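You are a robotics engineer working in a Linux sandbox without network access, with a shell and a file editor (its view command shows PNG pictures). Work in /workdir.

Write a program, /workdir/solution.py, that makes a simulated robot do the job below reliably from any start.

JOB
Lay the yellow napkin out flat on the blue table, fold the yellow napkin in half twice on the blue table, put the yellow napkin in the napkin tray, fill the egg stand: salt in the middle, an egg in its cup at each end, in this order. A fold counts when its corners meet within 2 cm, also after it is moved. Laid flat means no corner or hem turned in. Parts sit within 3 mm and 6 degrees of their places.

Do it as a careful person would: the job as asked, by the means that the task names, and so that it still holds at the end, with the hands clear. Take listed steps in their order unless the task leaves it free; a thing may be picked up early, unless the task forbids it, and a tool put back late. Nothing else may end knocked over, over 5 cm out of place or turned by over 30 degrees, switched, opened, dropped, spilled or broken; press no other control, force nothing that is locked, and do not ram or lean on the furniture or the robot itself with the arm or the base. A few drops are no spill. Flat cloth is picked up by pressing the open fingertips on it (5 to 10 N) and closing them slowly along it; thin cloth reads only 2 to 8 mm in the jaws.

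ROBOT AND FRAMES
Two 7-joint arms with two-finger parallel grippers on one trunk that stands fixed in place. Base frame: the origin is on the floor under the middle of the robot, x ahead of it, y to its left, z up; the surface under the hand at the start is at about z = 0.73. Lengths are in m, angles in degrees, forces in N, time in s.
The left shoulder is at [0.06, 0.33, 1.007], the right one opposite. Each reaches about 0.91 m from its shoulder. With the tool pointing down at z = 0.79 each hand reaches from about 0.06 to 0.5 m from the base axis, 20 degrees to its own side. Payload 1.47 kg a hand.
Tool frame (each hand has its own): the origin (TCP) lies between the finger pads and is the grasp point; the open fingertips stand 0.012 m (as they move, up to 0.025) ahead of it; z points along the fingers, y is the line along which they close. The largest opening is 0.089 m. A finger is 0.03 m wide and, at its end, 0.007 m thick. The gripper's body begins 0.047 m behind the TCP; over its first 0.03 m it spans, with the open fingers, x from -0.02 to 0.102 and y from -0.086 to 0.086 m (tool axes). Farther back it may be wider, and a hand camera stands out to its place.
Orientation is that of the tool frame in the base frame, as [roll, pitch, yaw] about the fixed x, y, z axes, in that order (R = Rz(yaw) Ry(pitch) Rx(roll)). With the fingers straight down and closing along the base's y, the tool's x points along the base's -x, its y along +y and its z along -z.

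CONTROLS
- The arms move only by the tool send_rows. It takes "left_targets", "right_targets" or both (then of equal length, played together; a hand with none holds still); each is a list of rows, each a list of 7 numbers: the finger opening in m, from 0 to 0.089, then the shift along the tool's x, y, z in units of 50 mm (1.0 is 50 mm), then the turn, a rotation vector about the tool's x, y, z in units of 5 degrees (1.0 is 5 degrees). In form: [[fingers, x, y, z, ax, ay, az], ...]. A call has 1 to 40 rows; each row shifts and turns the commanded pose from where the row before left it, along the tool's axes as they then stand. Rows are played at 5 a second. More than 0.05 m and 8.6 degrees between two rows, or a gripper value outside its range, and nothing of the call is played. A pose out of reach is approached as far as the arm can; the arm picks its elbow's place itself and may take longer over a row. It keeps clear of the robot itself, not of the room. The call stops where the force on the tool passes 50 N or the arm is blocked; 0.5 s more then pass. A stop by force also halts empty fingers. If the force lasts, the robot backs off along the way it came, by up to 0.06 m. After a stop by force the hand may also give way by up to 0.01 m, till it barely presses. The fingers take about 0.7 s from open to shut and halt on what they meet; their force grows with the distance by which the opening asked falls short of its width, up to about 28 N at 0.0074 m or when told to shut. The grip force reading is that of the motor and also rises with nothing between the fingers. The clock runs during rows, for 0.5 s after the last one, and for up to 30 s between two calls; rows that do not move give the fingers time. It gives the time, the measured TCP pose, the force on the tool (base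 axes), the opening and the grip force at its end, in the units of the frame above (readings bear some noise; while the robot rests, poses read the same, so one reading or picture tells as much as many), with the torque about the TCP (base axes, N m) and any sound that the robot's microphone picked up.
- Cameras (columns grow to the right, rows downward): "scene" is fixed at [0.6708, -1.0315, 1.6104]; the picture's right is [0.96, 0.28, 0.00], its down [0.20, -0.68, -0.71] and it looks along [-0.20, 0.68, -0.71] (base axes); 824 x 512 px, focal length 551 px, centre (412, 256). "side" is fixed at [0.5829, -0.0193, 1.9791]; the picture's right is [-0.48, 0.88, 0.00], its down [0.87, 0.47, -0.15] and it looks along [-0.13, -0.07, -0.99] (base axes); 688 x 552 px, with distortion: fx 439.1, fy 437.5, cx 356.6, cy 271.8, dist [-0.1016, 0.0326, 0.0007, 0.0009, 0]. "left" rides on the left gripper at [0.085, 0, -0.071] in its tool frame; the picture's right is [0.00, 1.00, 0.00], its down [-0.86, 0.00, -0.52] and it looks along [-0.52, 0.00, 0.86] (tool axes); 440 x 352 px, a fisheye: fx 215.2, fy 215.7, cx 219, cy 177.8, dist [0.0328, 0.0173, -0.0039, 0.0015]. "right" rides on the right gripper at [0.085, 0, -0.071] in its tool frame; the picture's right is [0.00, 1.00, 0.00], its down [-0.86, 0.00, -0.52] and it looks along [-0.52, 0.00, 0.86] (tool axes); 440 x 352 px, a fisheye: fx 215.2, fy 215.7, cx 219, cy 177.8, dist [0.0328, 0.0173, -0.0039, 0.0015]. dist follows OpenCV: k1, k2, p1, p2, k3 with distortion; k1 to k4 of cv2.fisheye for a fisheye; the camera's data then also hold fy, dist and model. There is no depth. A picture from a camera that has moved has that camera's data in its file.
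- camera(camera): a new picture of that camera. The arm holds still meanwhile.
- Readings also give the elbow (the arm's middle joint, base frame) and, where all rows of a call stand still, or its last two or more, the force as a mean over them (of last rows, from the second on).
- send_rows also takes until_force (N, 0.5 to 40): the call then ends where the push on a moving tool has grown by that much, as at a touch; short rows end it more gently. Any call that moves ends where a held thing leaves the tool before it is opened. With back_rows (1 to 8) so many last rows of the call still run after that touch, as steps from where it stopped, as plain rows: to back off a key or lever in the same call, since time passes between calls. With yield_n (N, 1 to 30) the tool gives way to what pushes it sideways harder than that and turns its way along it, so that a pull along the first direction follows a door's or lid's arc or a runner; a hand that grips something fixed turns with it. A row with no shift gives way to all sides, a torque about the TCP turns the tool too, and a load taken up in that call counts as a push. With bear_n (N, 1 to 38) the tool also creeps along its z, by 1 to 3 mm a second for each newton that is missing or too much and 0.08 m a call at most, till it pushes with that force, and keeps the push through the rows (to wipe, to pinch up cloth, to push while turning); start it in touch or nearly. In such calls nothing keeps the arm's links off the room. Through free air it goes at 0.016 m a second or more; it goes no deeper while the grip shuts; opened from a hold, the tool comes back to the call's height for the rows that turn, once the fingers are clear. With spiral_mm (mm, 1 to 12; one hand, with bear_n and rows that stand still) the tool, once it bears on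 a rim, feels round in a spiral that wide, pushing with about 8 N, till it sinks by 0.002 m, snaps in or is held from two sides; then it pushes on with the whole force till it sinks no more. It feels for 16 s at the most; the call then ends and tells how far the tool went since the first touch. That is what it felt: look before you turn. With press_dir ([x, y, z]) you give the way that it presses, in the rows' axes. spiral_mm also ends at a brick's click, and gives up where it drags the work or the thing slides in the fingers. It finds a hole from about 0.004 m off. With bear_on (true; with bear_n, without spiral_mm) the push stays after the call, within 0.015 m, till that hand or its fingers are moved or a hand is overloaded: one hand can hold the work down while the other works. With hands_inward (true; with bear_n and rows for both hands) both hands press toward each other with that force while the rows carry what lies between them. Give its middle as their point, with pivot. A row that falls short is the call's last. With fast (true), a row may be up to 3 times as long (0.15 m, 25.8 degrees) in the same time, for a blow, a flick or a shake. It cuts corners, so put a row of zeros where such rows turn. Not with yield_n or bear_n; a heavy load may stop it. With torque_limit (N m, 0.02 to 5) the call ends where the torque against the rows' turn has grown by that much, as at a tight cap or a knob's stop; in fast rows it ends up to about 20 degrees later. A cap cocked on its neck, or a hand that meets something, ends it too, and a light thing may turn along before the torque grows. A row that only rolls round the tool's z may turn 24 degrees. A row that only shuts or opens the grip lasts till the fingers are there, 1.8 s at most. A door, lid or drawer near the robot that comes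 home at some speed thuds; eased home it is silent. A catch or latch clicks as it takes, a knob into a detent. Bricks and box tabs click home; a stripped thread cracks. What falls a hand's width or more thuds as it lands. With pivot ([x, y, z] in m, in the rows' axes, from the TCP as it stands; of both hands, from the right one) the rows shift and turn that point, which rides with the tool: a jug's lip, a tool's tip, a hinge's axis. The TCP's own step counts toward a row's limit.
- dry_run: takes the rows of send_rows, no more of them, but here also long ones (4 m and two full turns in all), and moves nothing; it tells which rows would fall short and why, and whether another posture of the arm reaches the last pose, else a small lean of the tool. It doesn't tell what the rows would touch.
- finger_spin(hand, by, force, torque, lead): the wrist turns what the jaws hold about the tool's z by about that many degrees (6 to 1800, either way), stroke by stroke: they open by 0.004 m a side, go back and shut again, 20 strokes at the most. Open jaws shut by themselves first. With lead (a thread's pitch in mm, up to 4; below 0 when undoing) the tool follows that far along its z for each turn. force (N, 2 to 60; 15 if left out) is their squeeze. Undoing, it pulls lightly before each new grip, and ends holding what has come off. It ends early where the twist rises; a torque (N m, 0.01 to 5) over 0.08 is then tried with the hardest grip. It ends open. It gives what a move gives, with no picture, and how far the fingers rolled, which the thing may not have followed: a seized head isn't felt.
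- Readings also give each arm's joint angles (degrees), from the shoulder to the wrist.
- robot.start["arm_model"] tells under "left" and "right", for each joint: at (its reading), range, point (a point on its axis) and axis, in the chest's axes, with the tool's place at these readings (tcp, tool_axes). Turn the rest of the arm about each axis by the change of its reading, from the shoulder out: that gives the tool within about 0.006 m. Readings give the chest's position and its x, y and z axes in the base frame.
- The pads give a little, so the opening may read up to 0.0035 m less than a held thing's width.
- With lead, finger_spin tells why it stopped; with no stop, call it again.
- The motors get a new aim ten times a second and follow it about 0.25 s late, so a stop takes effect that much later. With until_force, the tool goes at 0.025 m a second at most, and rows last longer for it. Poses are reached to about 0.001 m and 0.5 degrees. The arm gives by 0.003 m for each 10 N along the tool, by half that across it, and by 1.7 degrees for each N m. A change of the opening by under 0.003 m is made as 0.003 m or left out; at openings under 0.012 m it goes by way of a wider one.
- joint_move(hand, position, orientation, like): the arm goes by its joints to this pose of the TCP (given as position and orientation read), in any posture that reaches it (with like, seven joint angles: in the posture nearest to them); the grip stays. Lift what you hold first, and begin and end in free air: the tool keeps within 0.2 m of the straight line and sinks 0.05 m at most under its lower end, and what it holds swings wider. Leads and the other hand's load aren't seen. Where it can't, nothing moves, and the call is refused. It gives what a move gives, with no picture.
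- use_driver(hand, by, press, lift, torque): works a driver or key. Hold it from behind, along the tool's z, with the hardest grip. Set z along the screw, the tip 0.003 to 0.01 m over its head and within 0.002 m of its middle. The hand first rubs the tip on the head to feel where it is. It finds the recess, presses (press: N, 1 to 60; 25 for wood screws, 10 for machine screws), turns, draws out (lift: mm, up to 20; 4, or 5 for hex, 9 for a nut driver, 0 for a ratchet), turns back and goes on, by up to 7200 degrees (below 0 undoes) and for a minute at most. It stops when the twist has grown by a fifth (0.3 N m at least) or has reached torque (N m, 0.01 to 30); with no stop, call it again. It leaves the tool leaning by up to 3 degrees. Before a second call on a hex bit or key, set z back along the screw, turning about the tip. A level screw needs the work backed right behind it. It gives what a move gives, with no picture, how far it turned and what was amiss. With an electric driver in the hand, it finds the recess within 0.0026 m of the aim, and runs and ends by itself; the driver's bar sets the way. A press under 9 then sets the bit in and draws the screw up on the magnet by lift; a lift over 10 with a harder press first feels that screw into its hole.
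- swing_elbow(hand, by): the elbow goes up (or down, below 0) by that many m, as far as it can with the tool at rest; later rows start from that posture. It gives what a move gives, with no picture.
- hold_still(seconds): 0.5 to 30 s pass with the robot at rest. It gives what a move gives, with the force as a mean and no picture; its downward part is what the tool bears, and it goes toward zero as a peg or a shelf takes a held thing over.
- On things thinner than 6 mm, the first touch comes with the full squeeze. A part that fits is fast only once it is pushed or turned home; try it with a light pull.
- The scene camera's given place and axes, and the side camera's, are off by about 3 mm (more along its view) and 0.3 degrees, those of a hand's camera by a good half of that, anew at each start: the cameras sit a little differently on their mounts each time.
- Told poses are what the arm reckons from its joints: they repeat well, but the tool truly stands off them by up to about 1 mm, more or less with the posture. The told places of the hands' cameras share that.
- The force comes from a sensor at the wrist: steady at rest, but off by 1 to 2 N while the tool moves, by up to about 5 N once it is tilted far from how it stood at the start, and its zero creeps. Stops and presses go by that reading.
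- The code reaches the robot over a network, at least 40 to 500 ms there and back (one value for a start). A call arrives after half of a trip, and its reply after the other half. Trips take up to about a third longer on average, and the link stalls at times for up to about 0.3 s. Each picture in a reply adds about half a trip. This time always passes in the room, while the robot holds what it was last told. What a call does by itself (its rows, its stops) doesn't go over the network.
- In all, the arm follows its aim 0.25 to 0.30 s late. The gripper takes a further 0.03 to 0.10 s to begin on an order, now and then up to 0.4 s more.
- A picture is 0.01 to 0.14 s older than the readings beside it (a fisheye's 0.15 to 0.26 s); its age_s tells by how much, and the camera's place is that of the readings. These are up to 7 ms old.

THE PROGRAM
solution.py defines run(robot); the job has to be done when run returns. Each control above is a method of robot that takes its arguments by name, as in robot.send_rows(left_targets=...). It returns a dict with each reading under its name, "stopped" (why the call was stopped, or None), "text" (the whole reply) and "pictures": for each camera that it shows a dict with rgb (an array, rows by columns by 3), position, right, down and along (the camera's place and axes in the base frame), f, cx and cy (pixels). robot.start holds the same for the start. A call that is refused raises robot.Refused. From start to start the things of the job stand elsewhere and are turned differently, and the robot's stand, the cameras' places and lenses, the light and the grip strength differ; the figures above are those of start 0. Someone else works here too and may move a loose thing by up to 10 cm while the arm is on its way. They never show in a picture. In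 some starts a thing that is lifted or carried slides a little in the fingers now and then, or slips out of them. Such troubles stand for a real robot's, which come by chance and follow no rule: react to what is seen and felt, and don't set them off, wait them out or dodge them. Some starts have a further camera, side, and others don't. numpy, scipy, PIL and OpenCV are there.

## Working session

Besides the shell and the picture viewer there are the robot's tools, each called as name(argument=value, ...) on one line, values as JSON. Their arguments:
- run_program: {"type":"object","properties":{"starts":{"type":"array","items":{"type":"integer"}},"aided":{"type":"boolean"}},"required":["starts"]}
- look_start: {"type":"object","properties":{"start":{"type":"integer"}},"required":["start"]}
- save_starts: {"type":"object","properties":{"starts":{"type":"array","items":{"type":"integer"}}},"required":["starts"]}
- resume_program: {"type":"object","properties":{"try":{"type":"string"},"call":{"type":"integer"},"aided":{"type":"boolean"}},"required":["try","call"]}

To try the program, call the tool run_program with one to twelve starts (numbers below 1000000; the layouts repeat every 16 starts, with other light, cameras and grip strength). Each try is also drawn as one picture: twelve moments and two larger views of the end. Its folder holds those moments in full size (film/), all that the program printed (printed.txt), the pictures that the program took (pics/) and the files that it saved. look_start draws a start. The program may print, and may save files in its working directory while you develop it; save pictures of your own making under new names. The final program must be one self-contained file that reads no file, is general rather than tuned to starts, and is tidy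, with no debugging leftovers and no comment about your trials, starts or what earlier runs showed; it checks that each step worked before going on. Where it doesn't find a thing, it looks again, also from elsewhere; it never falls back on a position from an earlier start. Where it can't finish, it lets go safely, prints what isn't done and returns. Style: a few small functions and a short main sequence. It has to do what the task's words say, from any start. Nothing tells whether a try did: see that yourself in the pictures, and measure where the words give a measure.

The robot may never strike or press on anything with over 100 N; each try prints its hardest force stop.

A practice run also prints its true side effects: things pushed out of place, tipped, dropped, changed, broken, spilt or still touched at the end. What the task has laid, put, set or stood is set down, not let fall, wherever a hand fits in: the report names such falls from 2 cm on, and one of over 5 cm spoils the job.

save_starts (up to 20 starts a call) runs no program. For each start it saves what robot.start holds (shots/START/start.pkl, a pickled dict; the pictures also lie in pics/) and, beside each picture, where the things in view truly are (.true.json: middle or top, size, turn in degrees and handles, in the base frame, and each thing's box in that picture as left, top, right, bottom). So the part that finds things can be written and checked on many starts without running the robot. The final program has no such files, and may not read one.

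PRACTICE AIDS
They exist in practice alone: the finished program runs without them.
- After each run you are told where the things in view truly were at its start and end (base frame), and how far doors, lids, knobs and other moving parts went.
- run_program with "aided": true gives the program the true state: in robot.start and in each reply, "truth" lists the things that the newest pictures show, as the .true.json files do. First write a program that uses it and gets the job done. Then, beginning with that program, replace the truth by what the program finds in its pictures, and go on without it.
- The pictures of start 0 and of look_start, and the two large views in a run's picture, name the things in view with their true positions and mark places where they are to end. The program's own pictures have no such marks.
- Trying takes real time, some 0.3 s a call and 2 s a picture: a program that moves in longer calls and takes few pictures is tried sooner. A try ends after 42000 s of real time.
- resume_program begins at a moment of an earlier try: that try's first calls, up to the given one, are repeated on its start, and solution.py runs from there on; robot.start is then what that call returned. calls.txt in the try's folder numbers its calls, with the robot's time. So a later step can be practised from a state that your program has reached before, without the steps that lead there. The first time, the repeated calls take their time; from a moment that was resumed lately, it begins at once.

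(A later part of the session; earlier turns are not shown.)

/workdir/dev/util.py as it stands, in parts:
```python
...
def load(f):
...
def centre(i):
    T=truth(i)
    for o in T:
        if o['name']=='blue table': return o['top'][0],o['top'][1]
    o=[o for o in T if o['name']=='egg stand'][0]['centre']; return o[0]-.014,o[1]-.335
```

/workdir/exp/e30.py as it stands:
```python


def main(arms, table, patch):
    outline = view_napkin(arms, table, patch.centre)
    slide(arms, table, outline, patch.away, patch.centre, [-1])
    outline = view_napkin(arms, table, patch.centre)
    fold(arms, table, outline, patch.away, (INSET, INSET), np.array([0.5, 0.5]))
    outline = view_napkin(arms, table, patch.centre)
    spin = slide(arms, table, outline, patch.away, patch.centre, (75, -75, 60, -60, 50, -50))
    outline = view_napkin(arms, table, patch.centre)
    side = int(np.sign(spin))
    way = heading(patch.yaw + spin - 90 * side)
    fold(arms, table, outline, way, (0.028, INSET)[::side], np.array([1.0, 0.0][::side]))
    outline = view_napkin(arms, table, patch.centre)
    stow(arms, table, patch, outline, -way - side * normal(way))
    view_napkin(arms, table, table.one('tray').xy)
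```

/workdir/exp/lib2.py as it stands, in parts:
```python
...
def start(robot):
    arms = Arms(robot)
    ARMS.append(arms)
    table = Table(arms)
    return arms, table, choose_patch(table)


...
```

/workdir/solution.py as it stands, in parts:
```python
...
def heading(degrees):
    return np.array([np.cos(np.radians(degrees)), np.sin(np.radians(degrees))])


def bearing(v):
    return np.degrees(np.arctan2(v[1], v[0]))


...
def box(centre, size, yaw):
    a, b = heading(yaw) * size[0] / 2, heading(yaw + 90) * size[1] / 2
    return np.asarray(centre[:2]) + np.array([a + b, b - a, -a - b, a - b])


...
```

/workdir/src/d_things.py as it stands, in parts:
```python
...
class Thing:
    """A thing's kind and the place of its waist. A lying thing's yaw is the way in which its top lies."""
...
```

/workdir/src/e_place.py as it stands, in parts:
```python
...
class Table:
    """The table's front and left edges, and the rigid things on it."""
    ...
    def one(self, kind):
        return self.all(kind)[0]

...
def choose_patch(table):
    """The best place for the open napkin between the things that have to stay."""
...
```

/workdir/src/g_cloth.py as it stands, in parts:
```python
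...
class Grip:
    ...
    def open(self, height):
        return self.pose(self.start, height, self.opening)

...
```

View /workdir/v/m.jpg

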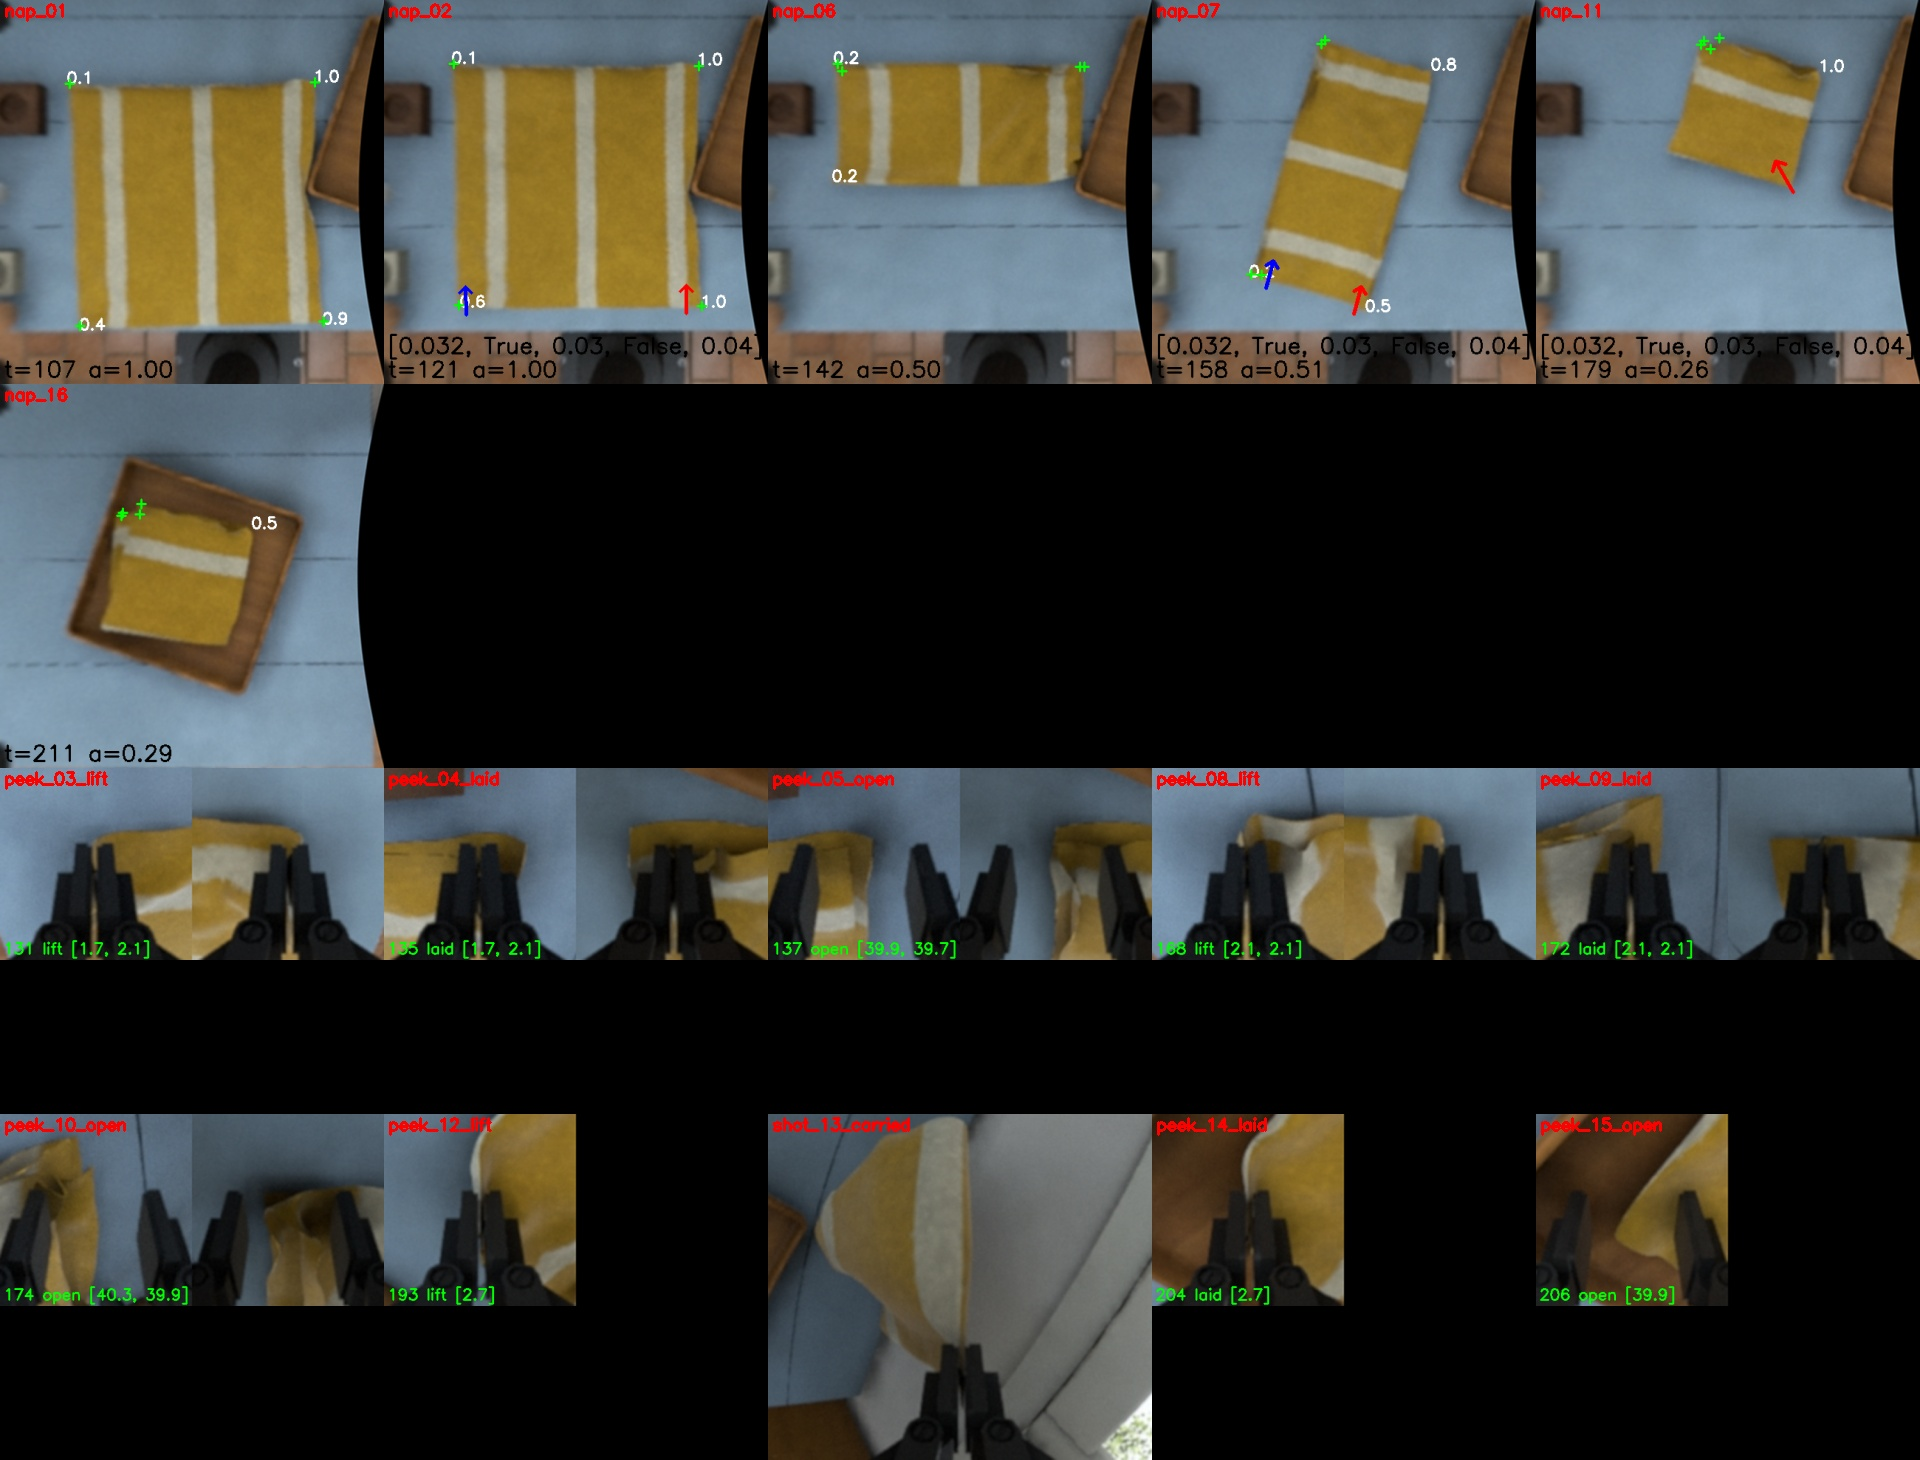

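```bash
cd /workdir && cp -r src bak/030b
python3 - <<'E'
import sys,json,glob
sys.path[:0]=['/workdir','/workdir/dev']
import numpy as np, solution as S
for k in range(16):
    T={}
    for f in glob.glob(f'/workdir/shots/{k}/**/*.true.json',recursive=True):
        d=json.load(open(f)); d=d['things'] if isinstance(d,dict) else d
        for o in d: T.setdefault(o['name'],[]).append(o)
    g=lambda n:(np.array((T[n][0].get('centre') or T[n][0].get('top'))[:2]),T[n][0].get('turn_deg',T[n][0].get('yaw')))
    if k==0: print(T['napkin tray'][0], T['yellow napkin'][0])
    try:
        tb=g('blue table')[0]
        table=S.Table.__new__(S.Table); table.front,table.left=tb[0]-.281,tb[1]+.51
        table.things=[S.Thing('tray',*g('napkin tray')),S.Thing('stand',tb+(.014,.335),90),S.Thing('holder',*g('pulp egg holder')),S.Thing('salt',g('salt shaker')[0])]
        p=S.choose_patch(table)
        print(k,'front %.2f'%table.front,'patch',p.centre.round(3),p.yaw,'tray rel',(table.one('tray').xy-p.centre).round(3),round((table.one('tray').yaw+45)%90-45),'holder rel',(table.one('holder').xy-p.centre).round(3),table.one('holder').yaw,'stand rel',(table.one('stand').xy-p.centre).round(3))
    except Exception as e: print(k,repr(e))
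E
```

```text
{'name': 'napkin tray', 'centre': [0.43, -0.536, 0.744], 'size': [0.245, 0.245, 0.028], 'yaw': -84.0, 'tilt': 0, 'foot_top_z': [0.73, 0.758], 'box': [172, 156, 277, 260]} {'name': 'yellow napkin', 'centre': [0.49, -0.239, 0.754], 'corners': [[0.493, -0.33, 0.753], [0.534, -0.315, 0.732], [0.501, -0.121, 0.737], [0.408, -0.177, 0.733]], 'top_z': 0.807, 'own_corners': [[0.557, -0.243, 0.731], [0.499, -0.328, 0.733], [0.45, -0.306, 0.731], [0.51, -0.154, 0.731]], 'lies_open': 0.19, 'box': [273, 249, 342, 299]}
0 front 0.27 patch [ 0.455 -0.19 ] 0 tray rel [-0.025 -0.346] 6 holder rel [-0.114  0.301] -98.0 stand rel [0.11 0.31]
1 KeyError('napkin tray')
2 front 0.32 patch [ 0.515 -0.07 ] 0 tray rel [ 0.089 -0.318] -1 holder rel [-0.115  0.29 ] -90.0 stand rel [0.1  0.29]
3 KeyError('napkin tray')
4 KeyError('napkin tray')
5 front 0.27 patch [ 0.495 -0.045] -12 tray rel [-0.043 -0.322] -27 holder rel [-0.076  0.266] -97.0 stand rel [0.07  0.265]
6 front 0.37 patch [ 0.575 -0.095] -8 tray rel [-0.014 -0.31 ] -13 holder rel [-0.125  0.265] -90.0 stand rel [0.09  0.265]
7 front 0.37 patch [ 0.555 -0.12 ] 0 tray rel [ 0.122 -0.361] -27 holder rel [-0.105  0.29 ] -90.0 stand rel [0.11 0.29]
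8 front 0.27 patch [ 0.455 -0.035] 0 tray rel [ 0.105 -0.328] 0 holder rel [-0.105  0.305] -90.0 stand rel [0.11  0.305]
9 front 0.32 patch [ 0.505 -0.06 ] 0 tray rel [ 0.069 -0.306] 1 holder rel [-0.122  0.285] -90.0 stand rel [0.11 0.28]
10 front 0.37 patch [ 0.555 -0.18 ] 0 tray rel [ 0.075 -0.327] -5 holder rel [-0.102  0.26 ] -106.0 stand rel [0.11 0.35]
11 front 0.37 patch [ 0.555 -0.06 ] 0 tray rel [ 0.024 -0.343] 2 holder rel [-0.105  0.33 ] -90.0 stand rel [0.11 0.33]
12 front 0.42 patch [0.605 0.   ] 0 tray rel [ 0.073 -0.331] -19 holder rel [-0.105  0.27 ] -90.0 stand rel [0.11 0.27]
13 KeyError('blue table')
14 front 0.37 patch [ 0.555 -0.03 ] 0 tray rel [ 0.093 -0.366] 24 holder rel [-0.113  0.296] -79.0 stand rel [0.11 0.3 ]
15 front 0.37 patch [ 0.555 -0.115] 0 tray rel [ 0.099 -0.36 ] -34 holder rel [-0.099  0.28 ] -76.0 stand rel [0.11  0.285]
```

```bash
cd /workdir && ls runs/030_start12/pics | grep png | tr '\n' ' '; grep -n camera runs/030_start12/calls.txt | tail -32 | cut -c1-80 | tr '\n' ';'; python3 - <<'E'
import pickle,numpy as np
for k in range(16):
    s=pickle.load(open(f'/workdir/shots/{k}/start.pkl','rb'))
    p=s['pictures']
    print(k,{n:(np.round(v['position'],2).tolist(),v['rgb'].shape[:2],round(v['f']),v.get('model')) for n,v in p.items() if n in('scene','side')})
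E
```

```text
077_right.png 079_right.png 082_scene.png 090_scene.png 092_right.png 093_scene.png 095_scene.png 102_left.png 103_right.png 104_scene.png 106_left.png 107_right.png 108_scene.png 110_left.png 111_right.png 113_scene.png 115_right.png 116_scene.png 124_scene.png 126_right.png 127_scene.png 129_scene.png 136_left.png 137_right.png 138_scene.png 140_left.png 141_right.png 142_scene.png 144_left.png 145_right.png 147_scene.png 149_right.png 150_scene.png 153_scene.png 160_right.png 162_scene.png 164_scene.png 165_right.png 167_right.png 168_scene.png 170_right.png 172_scene.png 174_right.png 175_scene.png 89:89 135.6 s camera;91:91 137.1 s camera;92:92 137.3 s camera;94:94 139.4 s camera;96:96 141.9 s camera;97:97 142.3 s camera;104:104 155.0 s camera;106:106 157.7 s camera;107:107 158.1 s camera;109:109 158.5 s camera;115:115 168.2 s camera;116:116 168.4 s camera;117:117 168.6 s camera;119:119 172.5 s camera;120:120 172.7 s camera;121:121 172.9 s camera;123:123 174.4 s camera;124:124 174.6 s camera;126:126 176.8 s camera;128:128 179.4 s camera;129:129 179.8 s camera;132:132 181.9 s camera;138:138 193.3 s camera;140:140 196.2 s camera;142:142 199.5 s camera;143:143 199.7 s camera;145:145 204.0 s camera;146:146 204.2 s camera;148:148 205.7 s camera;150:150 207.7 s camera;152:152 211.0 s camera;153:153 211.4 s camera;0 {'scene': ([0.67, -1.03, 1.61], (512, 824), 551, None), 'side': ([0.58, -0.02, 1.98], (552, 688), 439, 'radial')}
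1 {'scene': ([0.76, -1.04, 1.54], (512, 824), 561, None), 'side': ([0.39, -0.28, 1.98], (552, 688), 455, 'radial')}
2 {'scene': ([0.48, 0.76, 1.56], (512, 824), 606, None), 'side': ([0.6, -0.25, 1.99], (552, 688), 485, 'radial')}
3 {'scene': ([0.62, 0.54, 1.69], (512, 824), 562, None), 'side': ([0.64, -0.64, 1.91], (552, 688), 512, 'radial')}
4 {'scene': ([0.76, 0.59, 1.69], (512, 824), 590, None), 'side': ([0.69, -0.35, 1.99], (552, 688), 456, 'radial')}
5 {'scene': ([0.15, -0.87, 1.65], (512, 824), 542, None), 'side': ([0.62, -0.31, 1.98], (552, 688), 602, 'radial')}
6 {'scene': ([0.75, -0.92, 1.68], (512, 824), 534, None), 'side': ([0.79, -0.22, 1.98], (552, 688), 544, 'radial')}
7 {'scene': ([0.71, 0.47, 1.79], (512, 824), 462, None), 'side': ([0.23, -0.11, 1.94], (552, 688), 666, 'radial')}
8 {'scene': ([0.5, 1.14, 2.31], (512, 824), 703, None), 'side': ([0.19, 0.12, 1.95], (552, 688), 586, 'radial')}
9 {'scene': ([0.01, 0.42, 1.71], (512, 824), 668, None), 'side': ([0.76, -0.3, 1.96], (552, 688), 562, 'radial')}
10 {'scene': ([0.7, 0.74, 1.5], (512, 824), 632, None), 'side': ([0.58, -0.05, 2.0], (552, 688), 415, 'radial')}
11 {'scene': ([0.63, 1.24, 2.2], (512, 824), 703, None), 'side': ([0.67, -0.21, 1.99], (552, 688), 604, 'radial')}
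12 {'scene': ([0.72, -0.97, 1.52], (512, 824), 531, None), 'side': ([0.81, 0.02, 1.98], (552, 688), 484, 'radial')}
13 {'scene': ([0.72, -0.93, 1.72], (512, 824), 517, None), 'side': ([0.71, 0.11, 1.95], (552, 688), 428, 'radial')}
14 {'scene': ([0.61, 0.96, 1.92], (512, 824), 703, None), 'side': ([0.59, -0.17, 2.0], (552, 688), 491, 'radial')}
15 {'scene': ([0.76, 0.96, 1.79], (512, 824), 703, None), 'side': ([0.71, -0.13, 1.99], (552, 688), 584, 'radial')}
```

```bash
cd /workdir && P=runs/030_start12/pics; python3 - <<'E'
import cv2,numpy as np
P='/workdir/runs/030_start12/pics/'
r=lambda n:cv2.imread(P+n+'.png')
top=np.hstack([cv2.resize(r(n),(480,384)) for n in('106_left','107_right','140_left','141_right')])
mid=np.hstack([cv2.resize(r(n),(480,384)) for n in('110_left','111_right','144_left','145_right')])
bot=np.hstack([cv2.resize(r(n)[130:386,252:572],(480,384),interpolation=cv2.INTER_CUBIC) for n in('108_scene','142_scene','162_scene','168_scene')])
cv2.imwrite('/workdir/v/a.png',np.vstack([top,mid,bot]))
E
```

```text
(no output)
```

View /workdir/v/a.png

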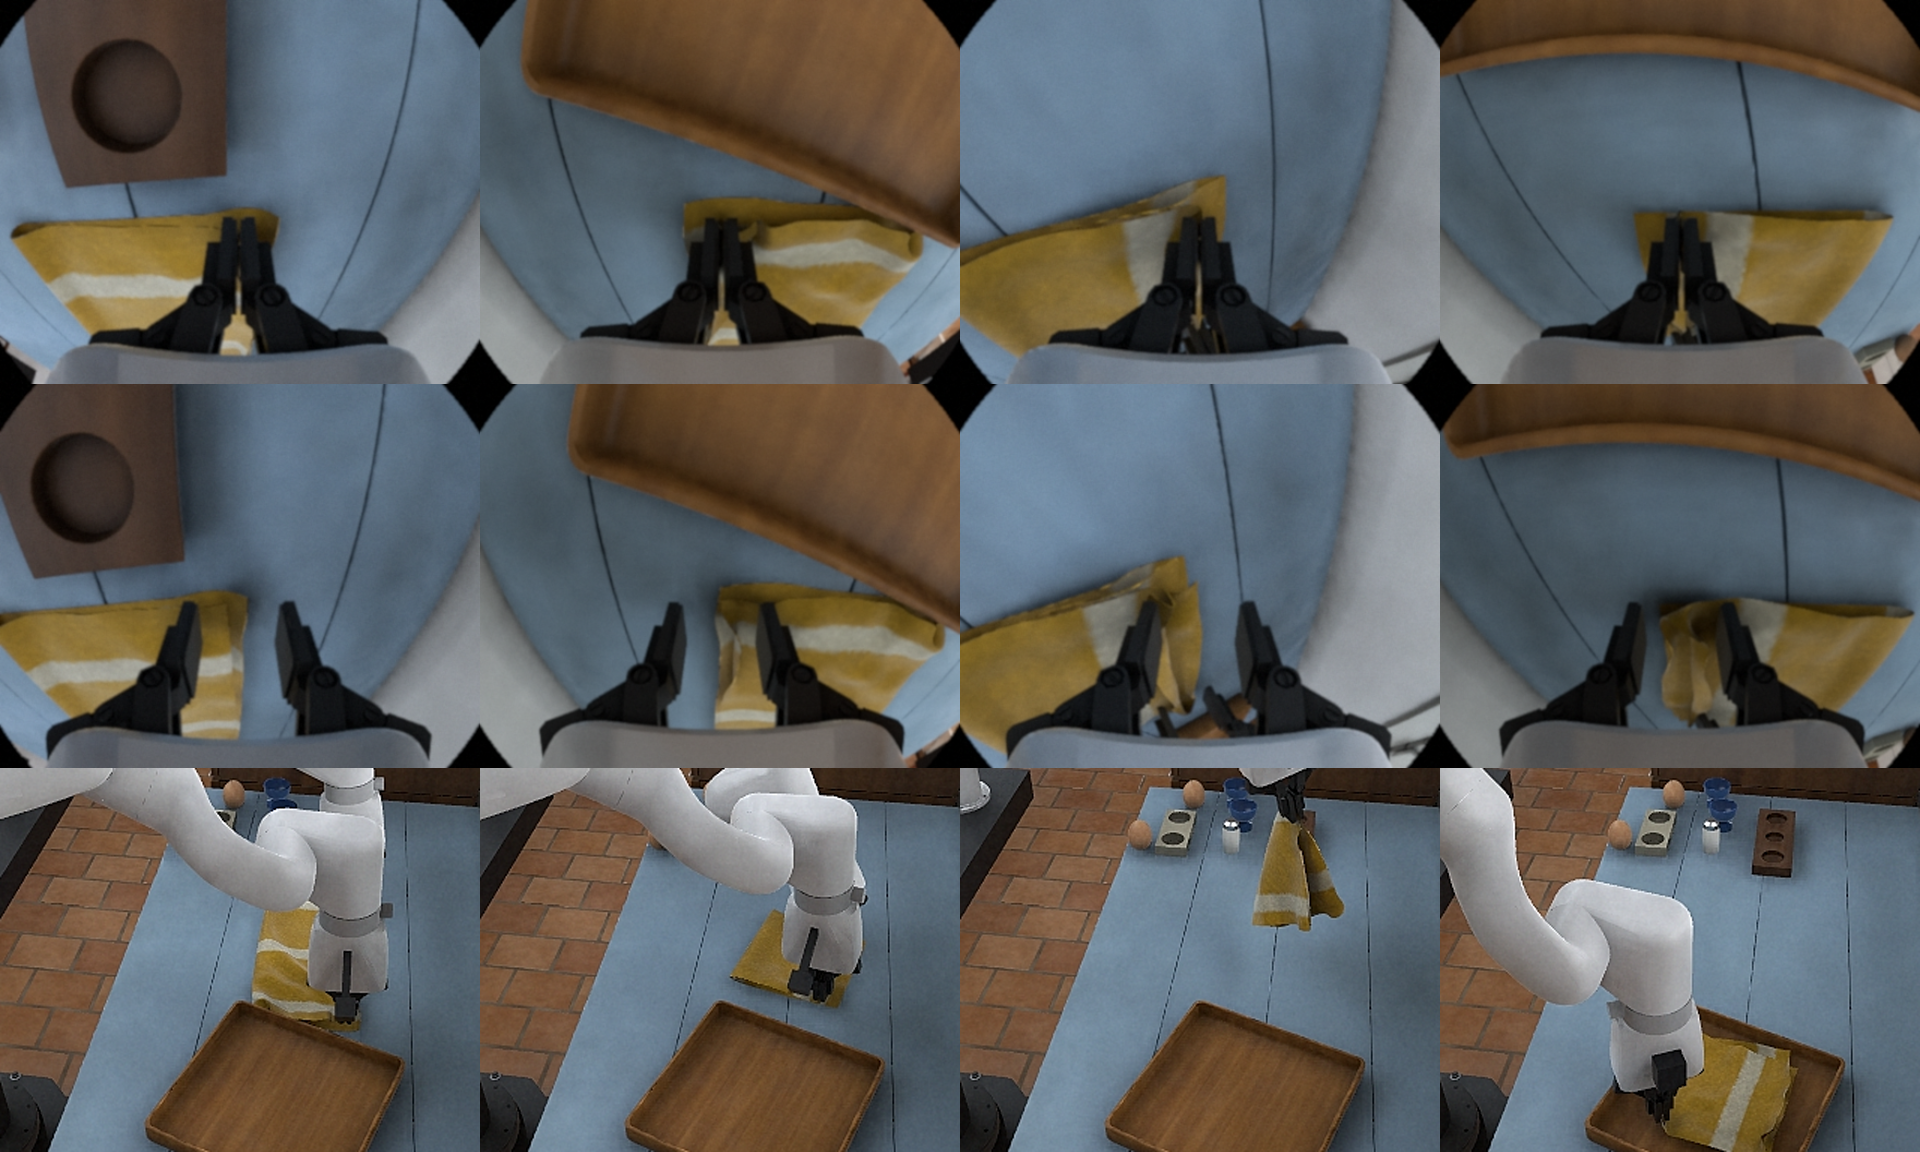

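```bash
cd /workdir && cat > dev/t_tow.py <<'E'
import sys
sys.path[:0]=['/workdir','/workdir/dev']
import numpy as np, itertools, cv2
from solution import heading,bearing,unit,normal,box
L={0:(.27,(.455,-.19),0,(-.025,-.346),6),2:(.32,(.515,-.07),0,(.089,-.318),-1),5:(.27,(.495,-.045),-12,(-.043,-.322),-27),6:(.37,(.575,-.095),-8,(-.014,-.31),-13),
7:(.37,(.555,-.12),0,(.122,-.361),-27),8:(.27,(.455,-.035),0,(.105,-.328),0),10:(.37,(.555,-.18),0,(.075,-.327),-5),11:(.37,(.555,-.06),0,(.024,-.343),2),12:(.42,(.605,0),0,(.073,-.331),-19),14:(.37,(.555,-.03),0,(.093,-.366),24),15:(.37,(.555,-.115),0,(.099,-.36),-34)}
def tows(start,yaw,end,way,trail):
    t=np.linspace(0,1,25)[:,None]
    for lead,swing,run in itertools.product((0.06,0.12,0.2,.3),(-60,-30,0,30,60),(0.1,0.2,0.3,.4)):
        c=start,start+lead*heading(yaw+swing),end-run*way,end
        path=(1-t)**3*c[0]+3*t*(1-t)**2*c[1]+3*t*t*(1-t)*c[2]+t**3*c[3]
        yaws=[yaw]; sharp=0
        for step in np.diff(path,axis=0):
            off=(bearing(step)-yaws[-1]+180)%360-180; sharp=max(sharp,abs(off))
            yaws.append(yaws[-1]+np.degrees(np.sin(np.radians(off))*np.linalg.norm(step)/trail))
        yield path,np.array(yaws),sharp
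ims=[]
for kind in('corner','crease'):
  for k,(front,c,py,rel,psi) in L.items():
    c=np.array(c); tray=c+rel; way=heading(py-15); mid=c+(.015,0)+.0825*way
    yaw,half,base=(py+210,.1167,45) if kind=='corner' else (py+165,.0825,0)
    start=mid+(half-.035)*heading(yaw); ch=[]
    for j in range(4):
        w=heading(psi+base+90*j)
        for path,yaws,sharp in tows(start,yaw,tray+w*(half-.035),w,.135):
            mis=abs((yaws[-1]-bearing(w)+180)%360-180)
            ch.append((mis+max(0,sharp-60)+.1*sharp+1000*max(0,front+.05-path[:,0].min())+300*max(0,path[:,0].max()-.74),mis,sharp,path,yaws))
    m,mis,sharp,path,yaws=min(ch,key=lambda x:x[0]); print(kind,k,round(mis),round(sharp),path[:,0].min().round(2),path[:,0].max().round(2))
    im=np.full((330,320,3),255,np.uint8); px=lambda p:np.int32(np.c_[(c[1]+.2-p[:,1])*420,(c[0]+.45-p[:,0])*420])
    cv2.polylines(im,[px(box(tray,(.245,.245),psi))],True,(0,80,160),2); cv2.polylines(im,[px(path)],False,(0,0,255),1)
    for p,y in zip(path[::6],yaws[::6]): cv2.polylines(im,[px(box(p-(half-.035)*heading(y),(.165,.165),y+base))],True,(0,160,160),1)
    cv2.polylines(im,[px(np.array([[front,1],[front,-1]]))],False,(0,0,0)); cv2.putText(im,f'{kind} {k}',(5,20),0,.6,(0,0,0)); ims.append(im)
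  ims.append(np.zeros_like(im))
cv2.imwrite('/workdir/v/a.png',np.vstack([np.hstack(ims[i:i+6]) for i in range(0,24,6)]))
E
python3 dev/t_tow.py | tr '\n' ';'
```

```text
corner 0 5 61 0.38 0.52;corner 2 5 55 0.48 0.66;corner 5 2 56 0.36 0.51;corner 6 7 61 0.46 0.6;corner 7 1 50 0.56 0.7;corner 8 3 53 0.43 0.62;corner 10 1 61 0.47 0.68;corner 11 12 55 0.46 0.64;corner 12 0 52 0.56 0.71;corner 14 11 62 0.58 0.66;corner 15 0 55 0.57 0.67;crease 0 4 53 0.35 0.5;crease 2 9 63 0.51 0.6;crease 5 6 63 0.43 0.54;crease 6 0 64 0.54 0.62;crease 7 16 60 0.48 0.72;crease 8 11 63 0.45 0.56;crease 10 10 63 0.55 0.63;crease 11 0 62 0.53 0.6;crease 12 18 61 0.47 0.72;crease 14 0 61 0.51 0.67;crease 15 15 62 0.48 0.69;
```

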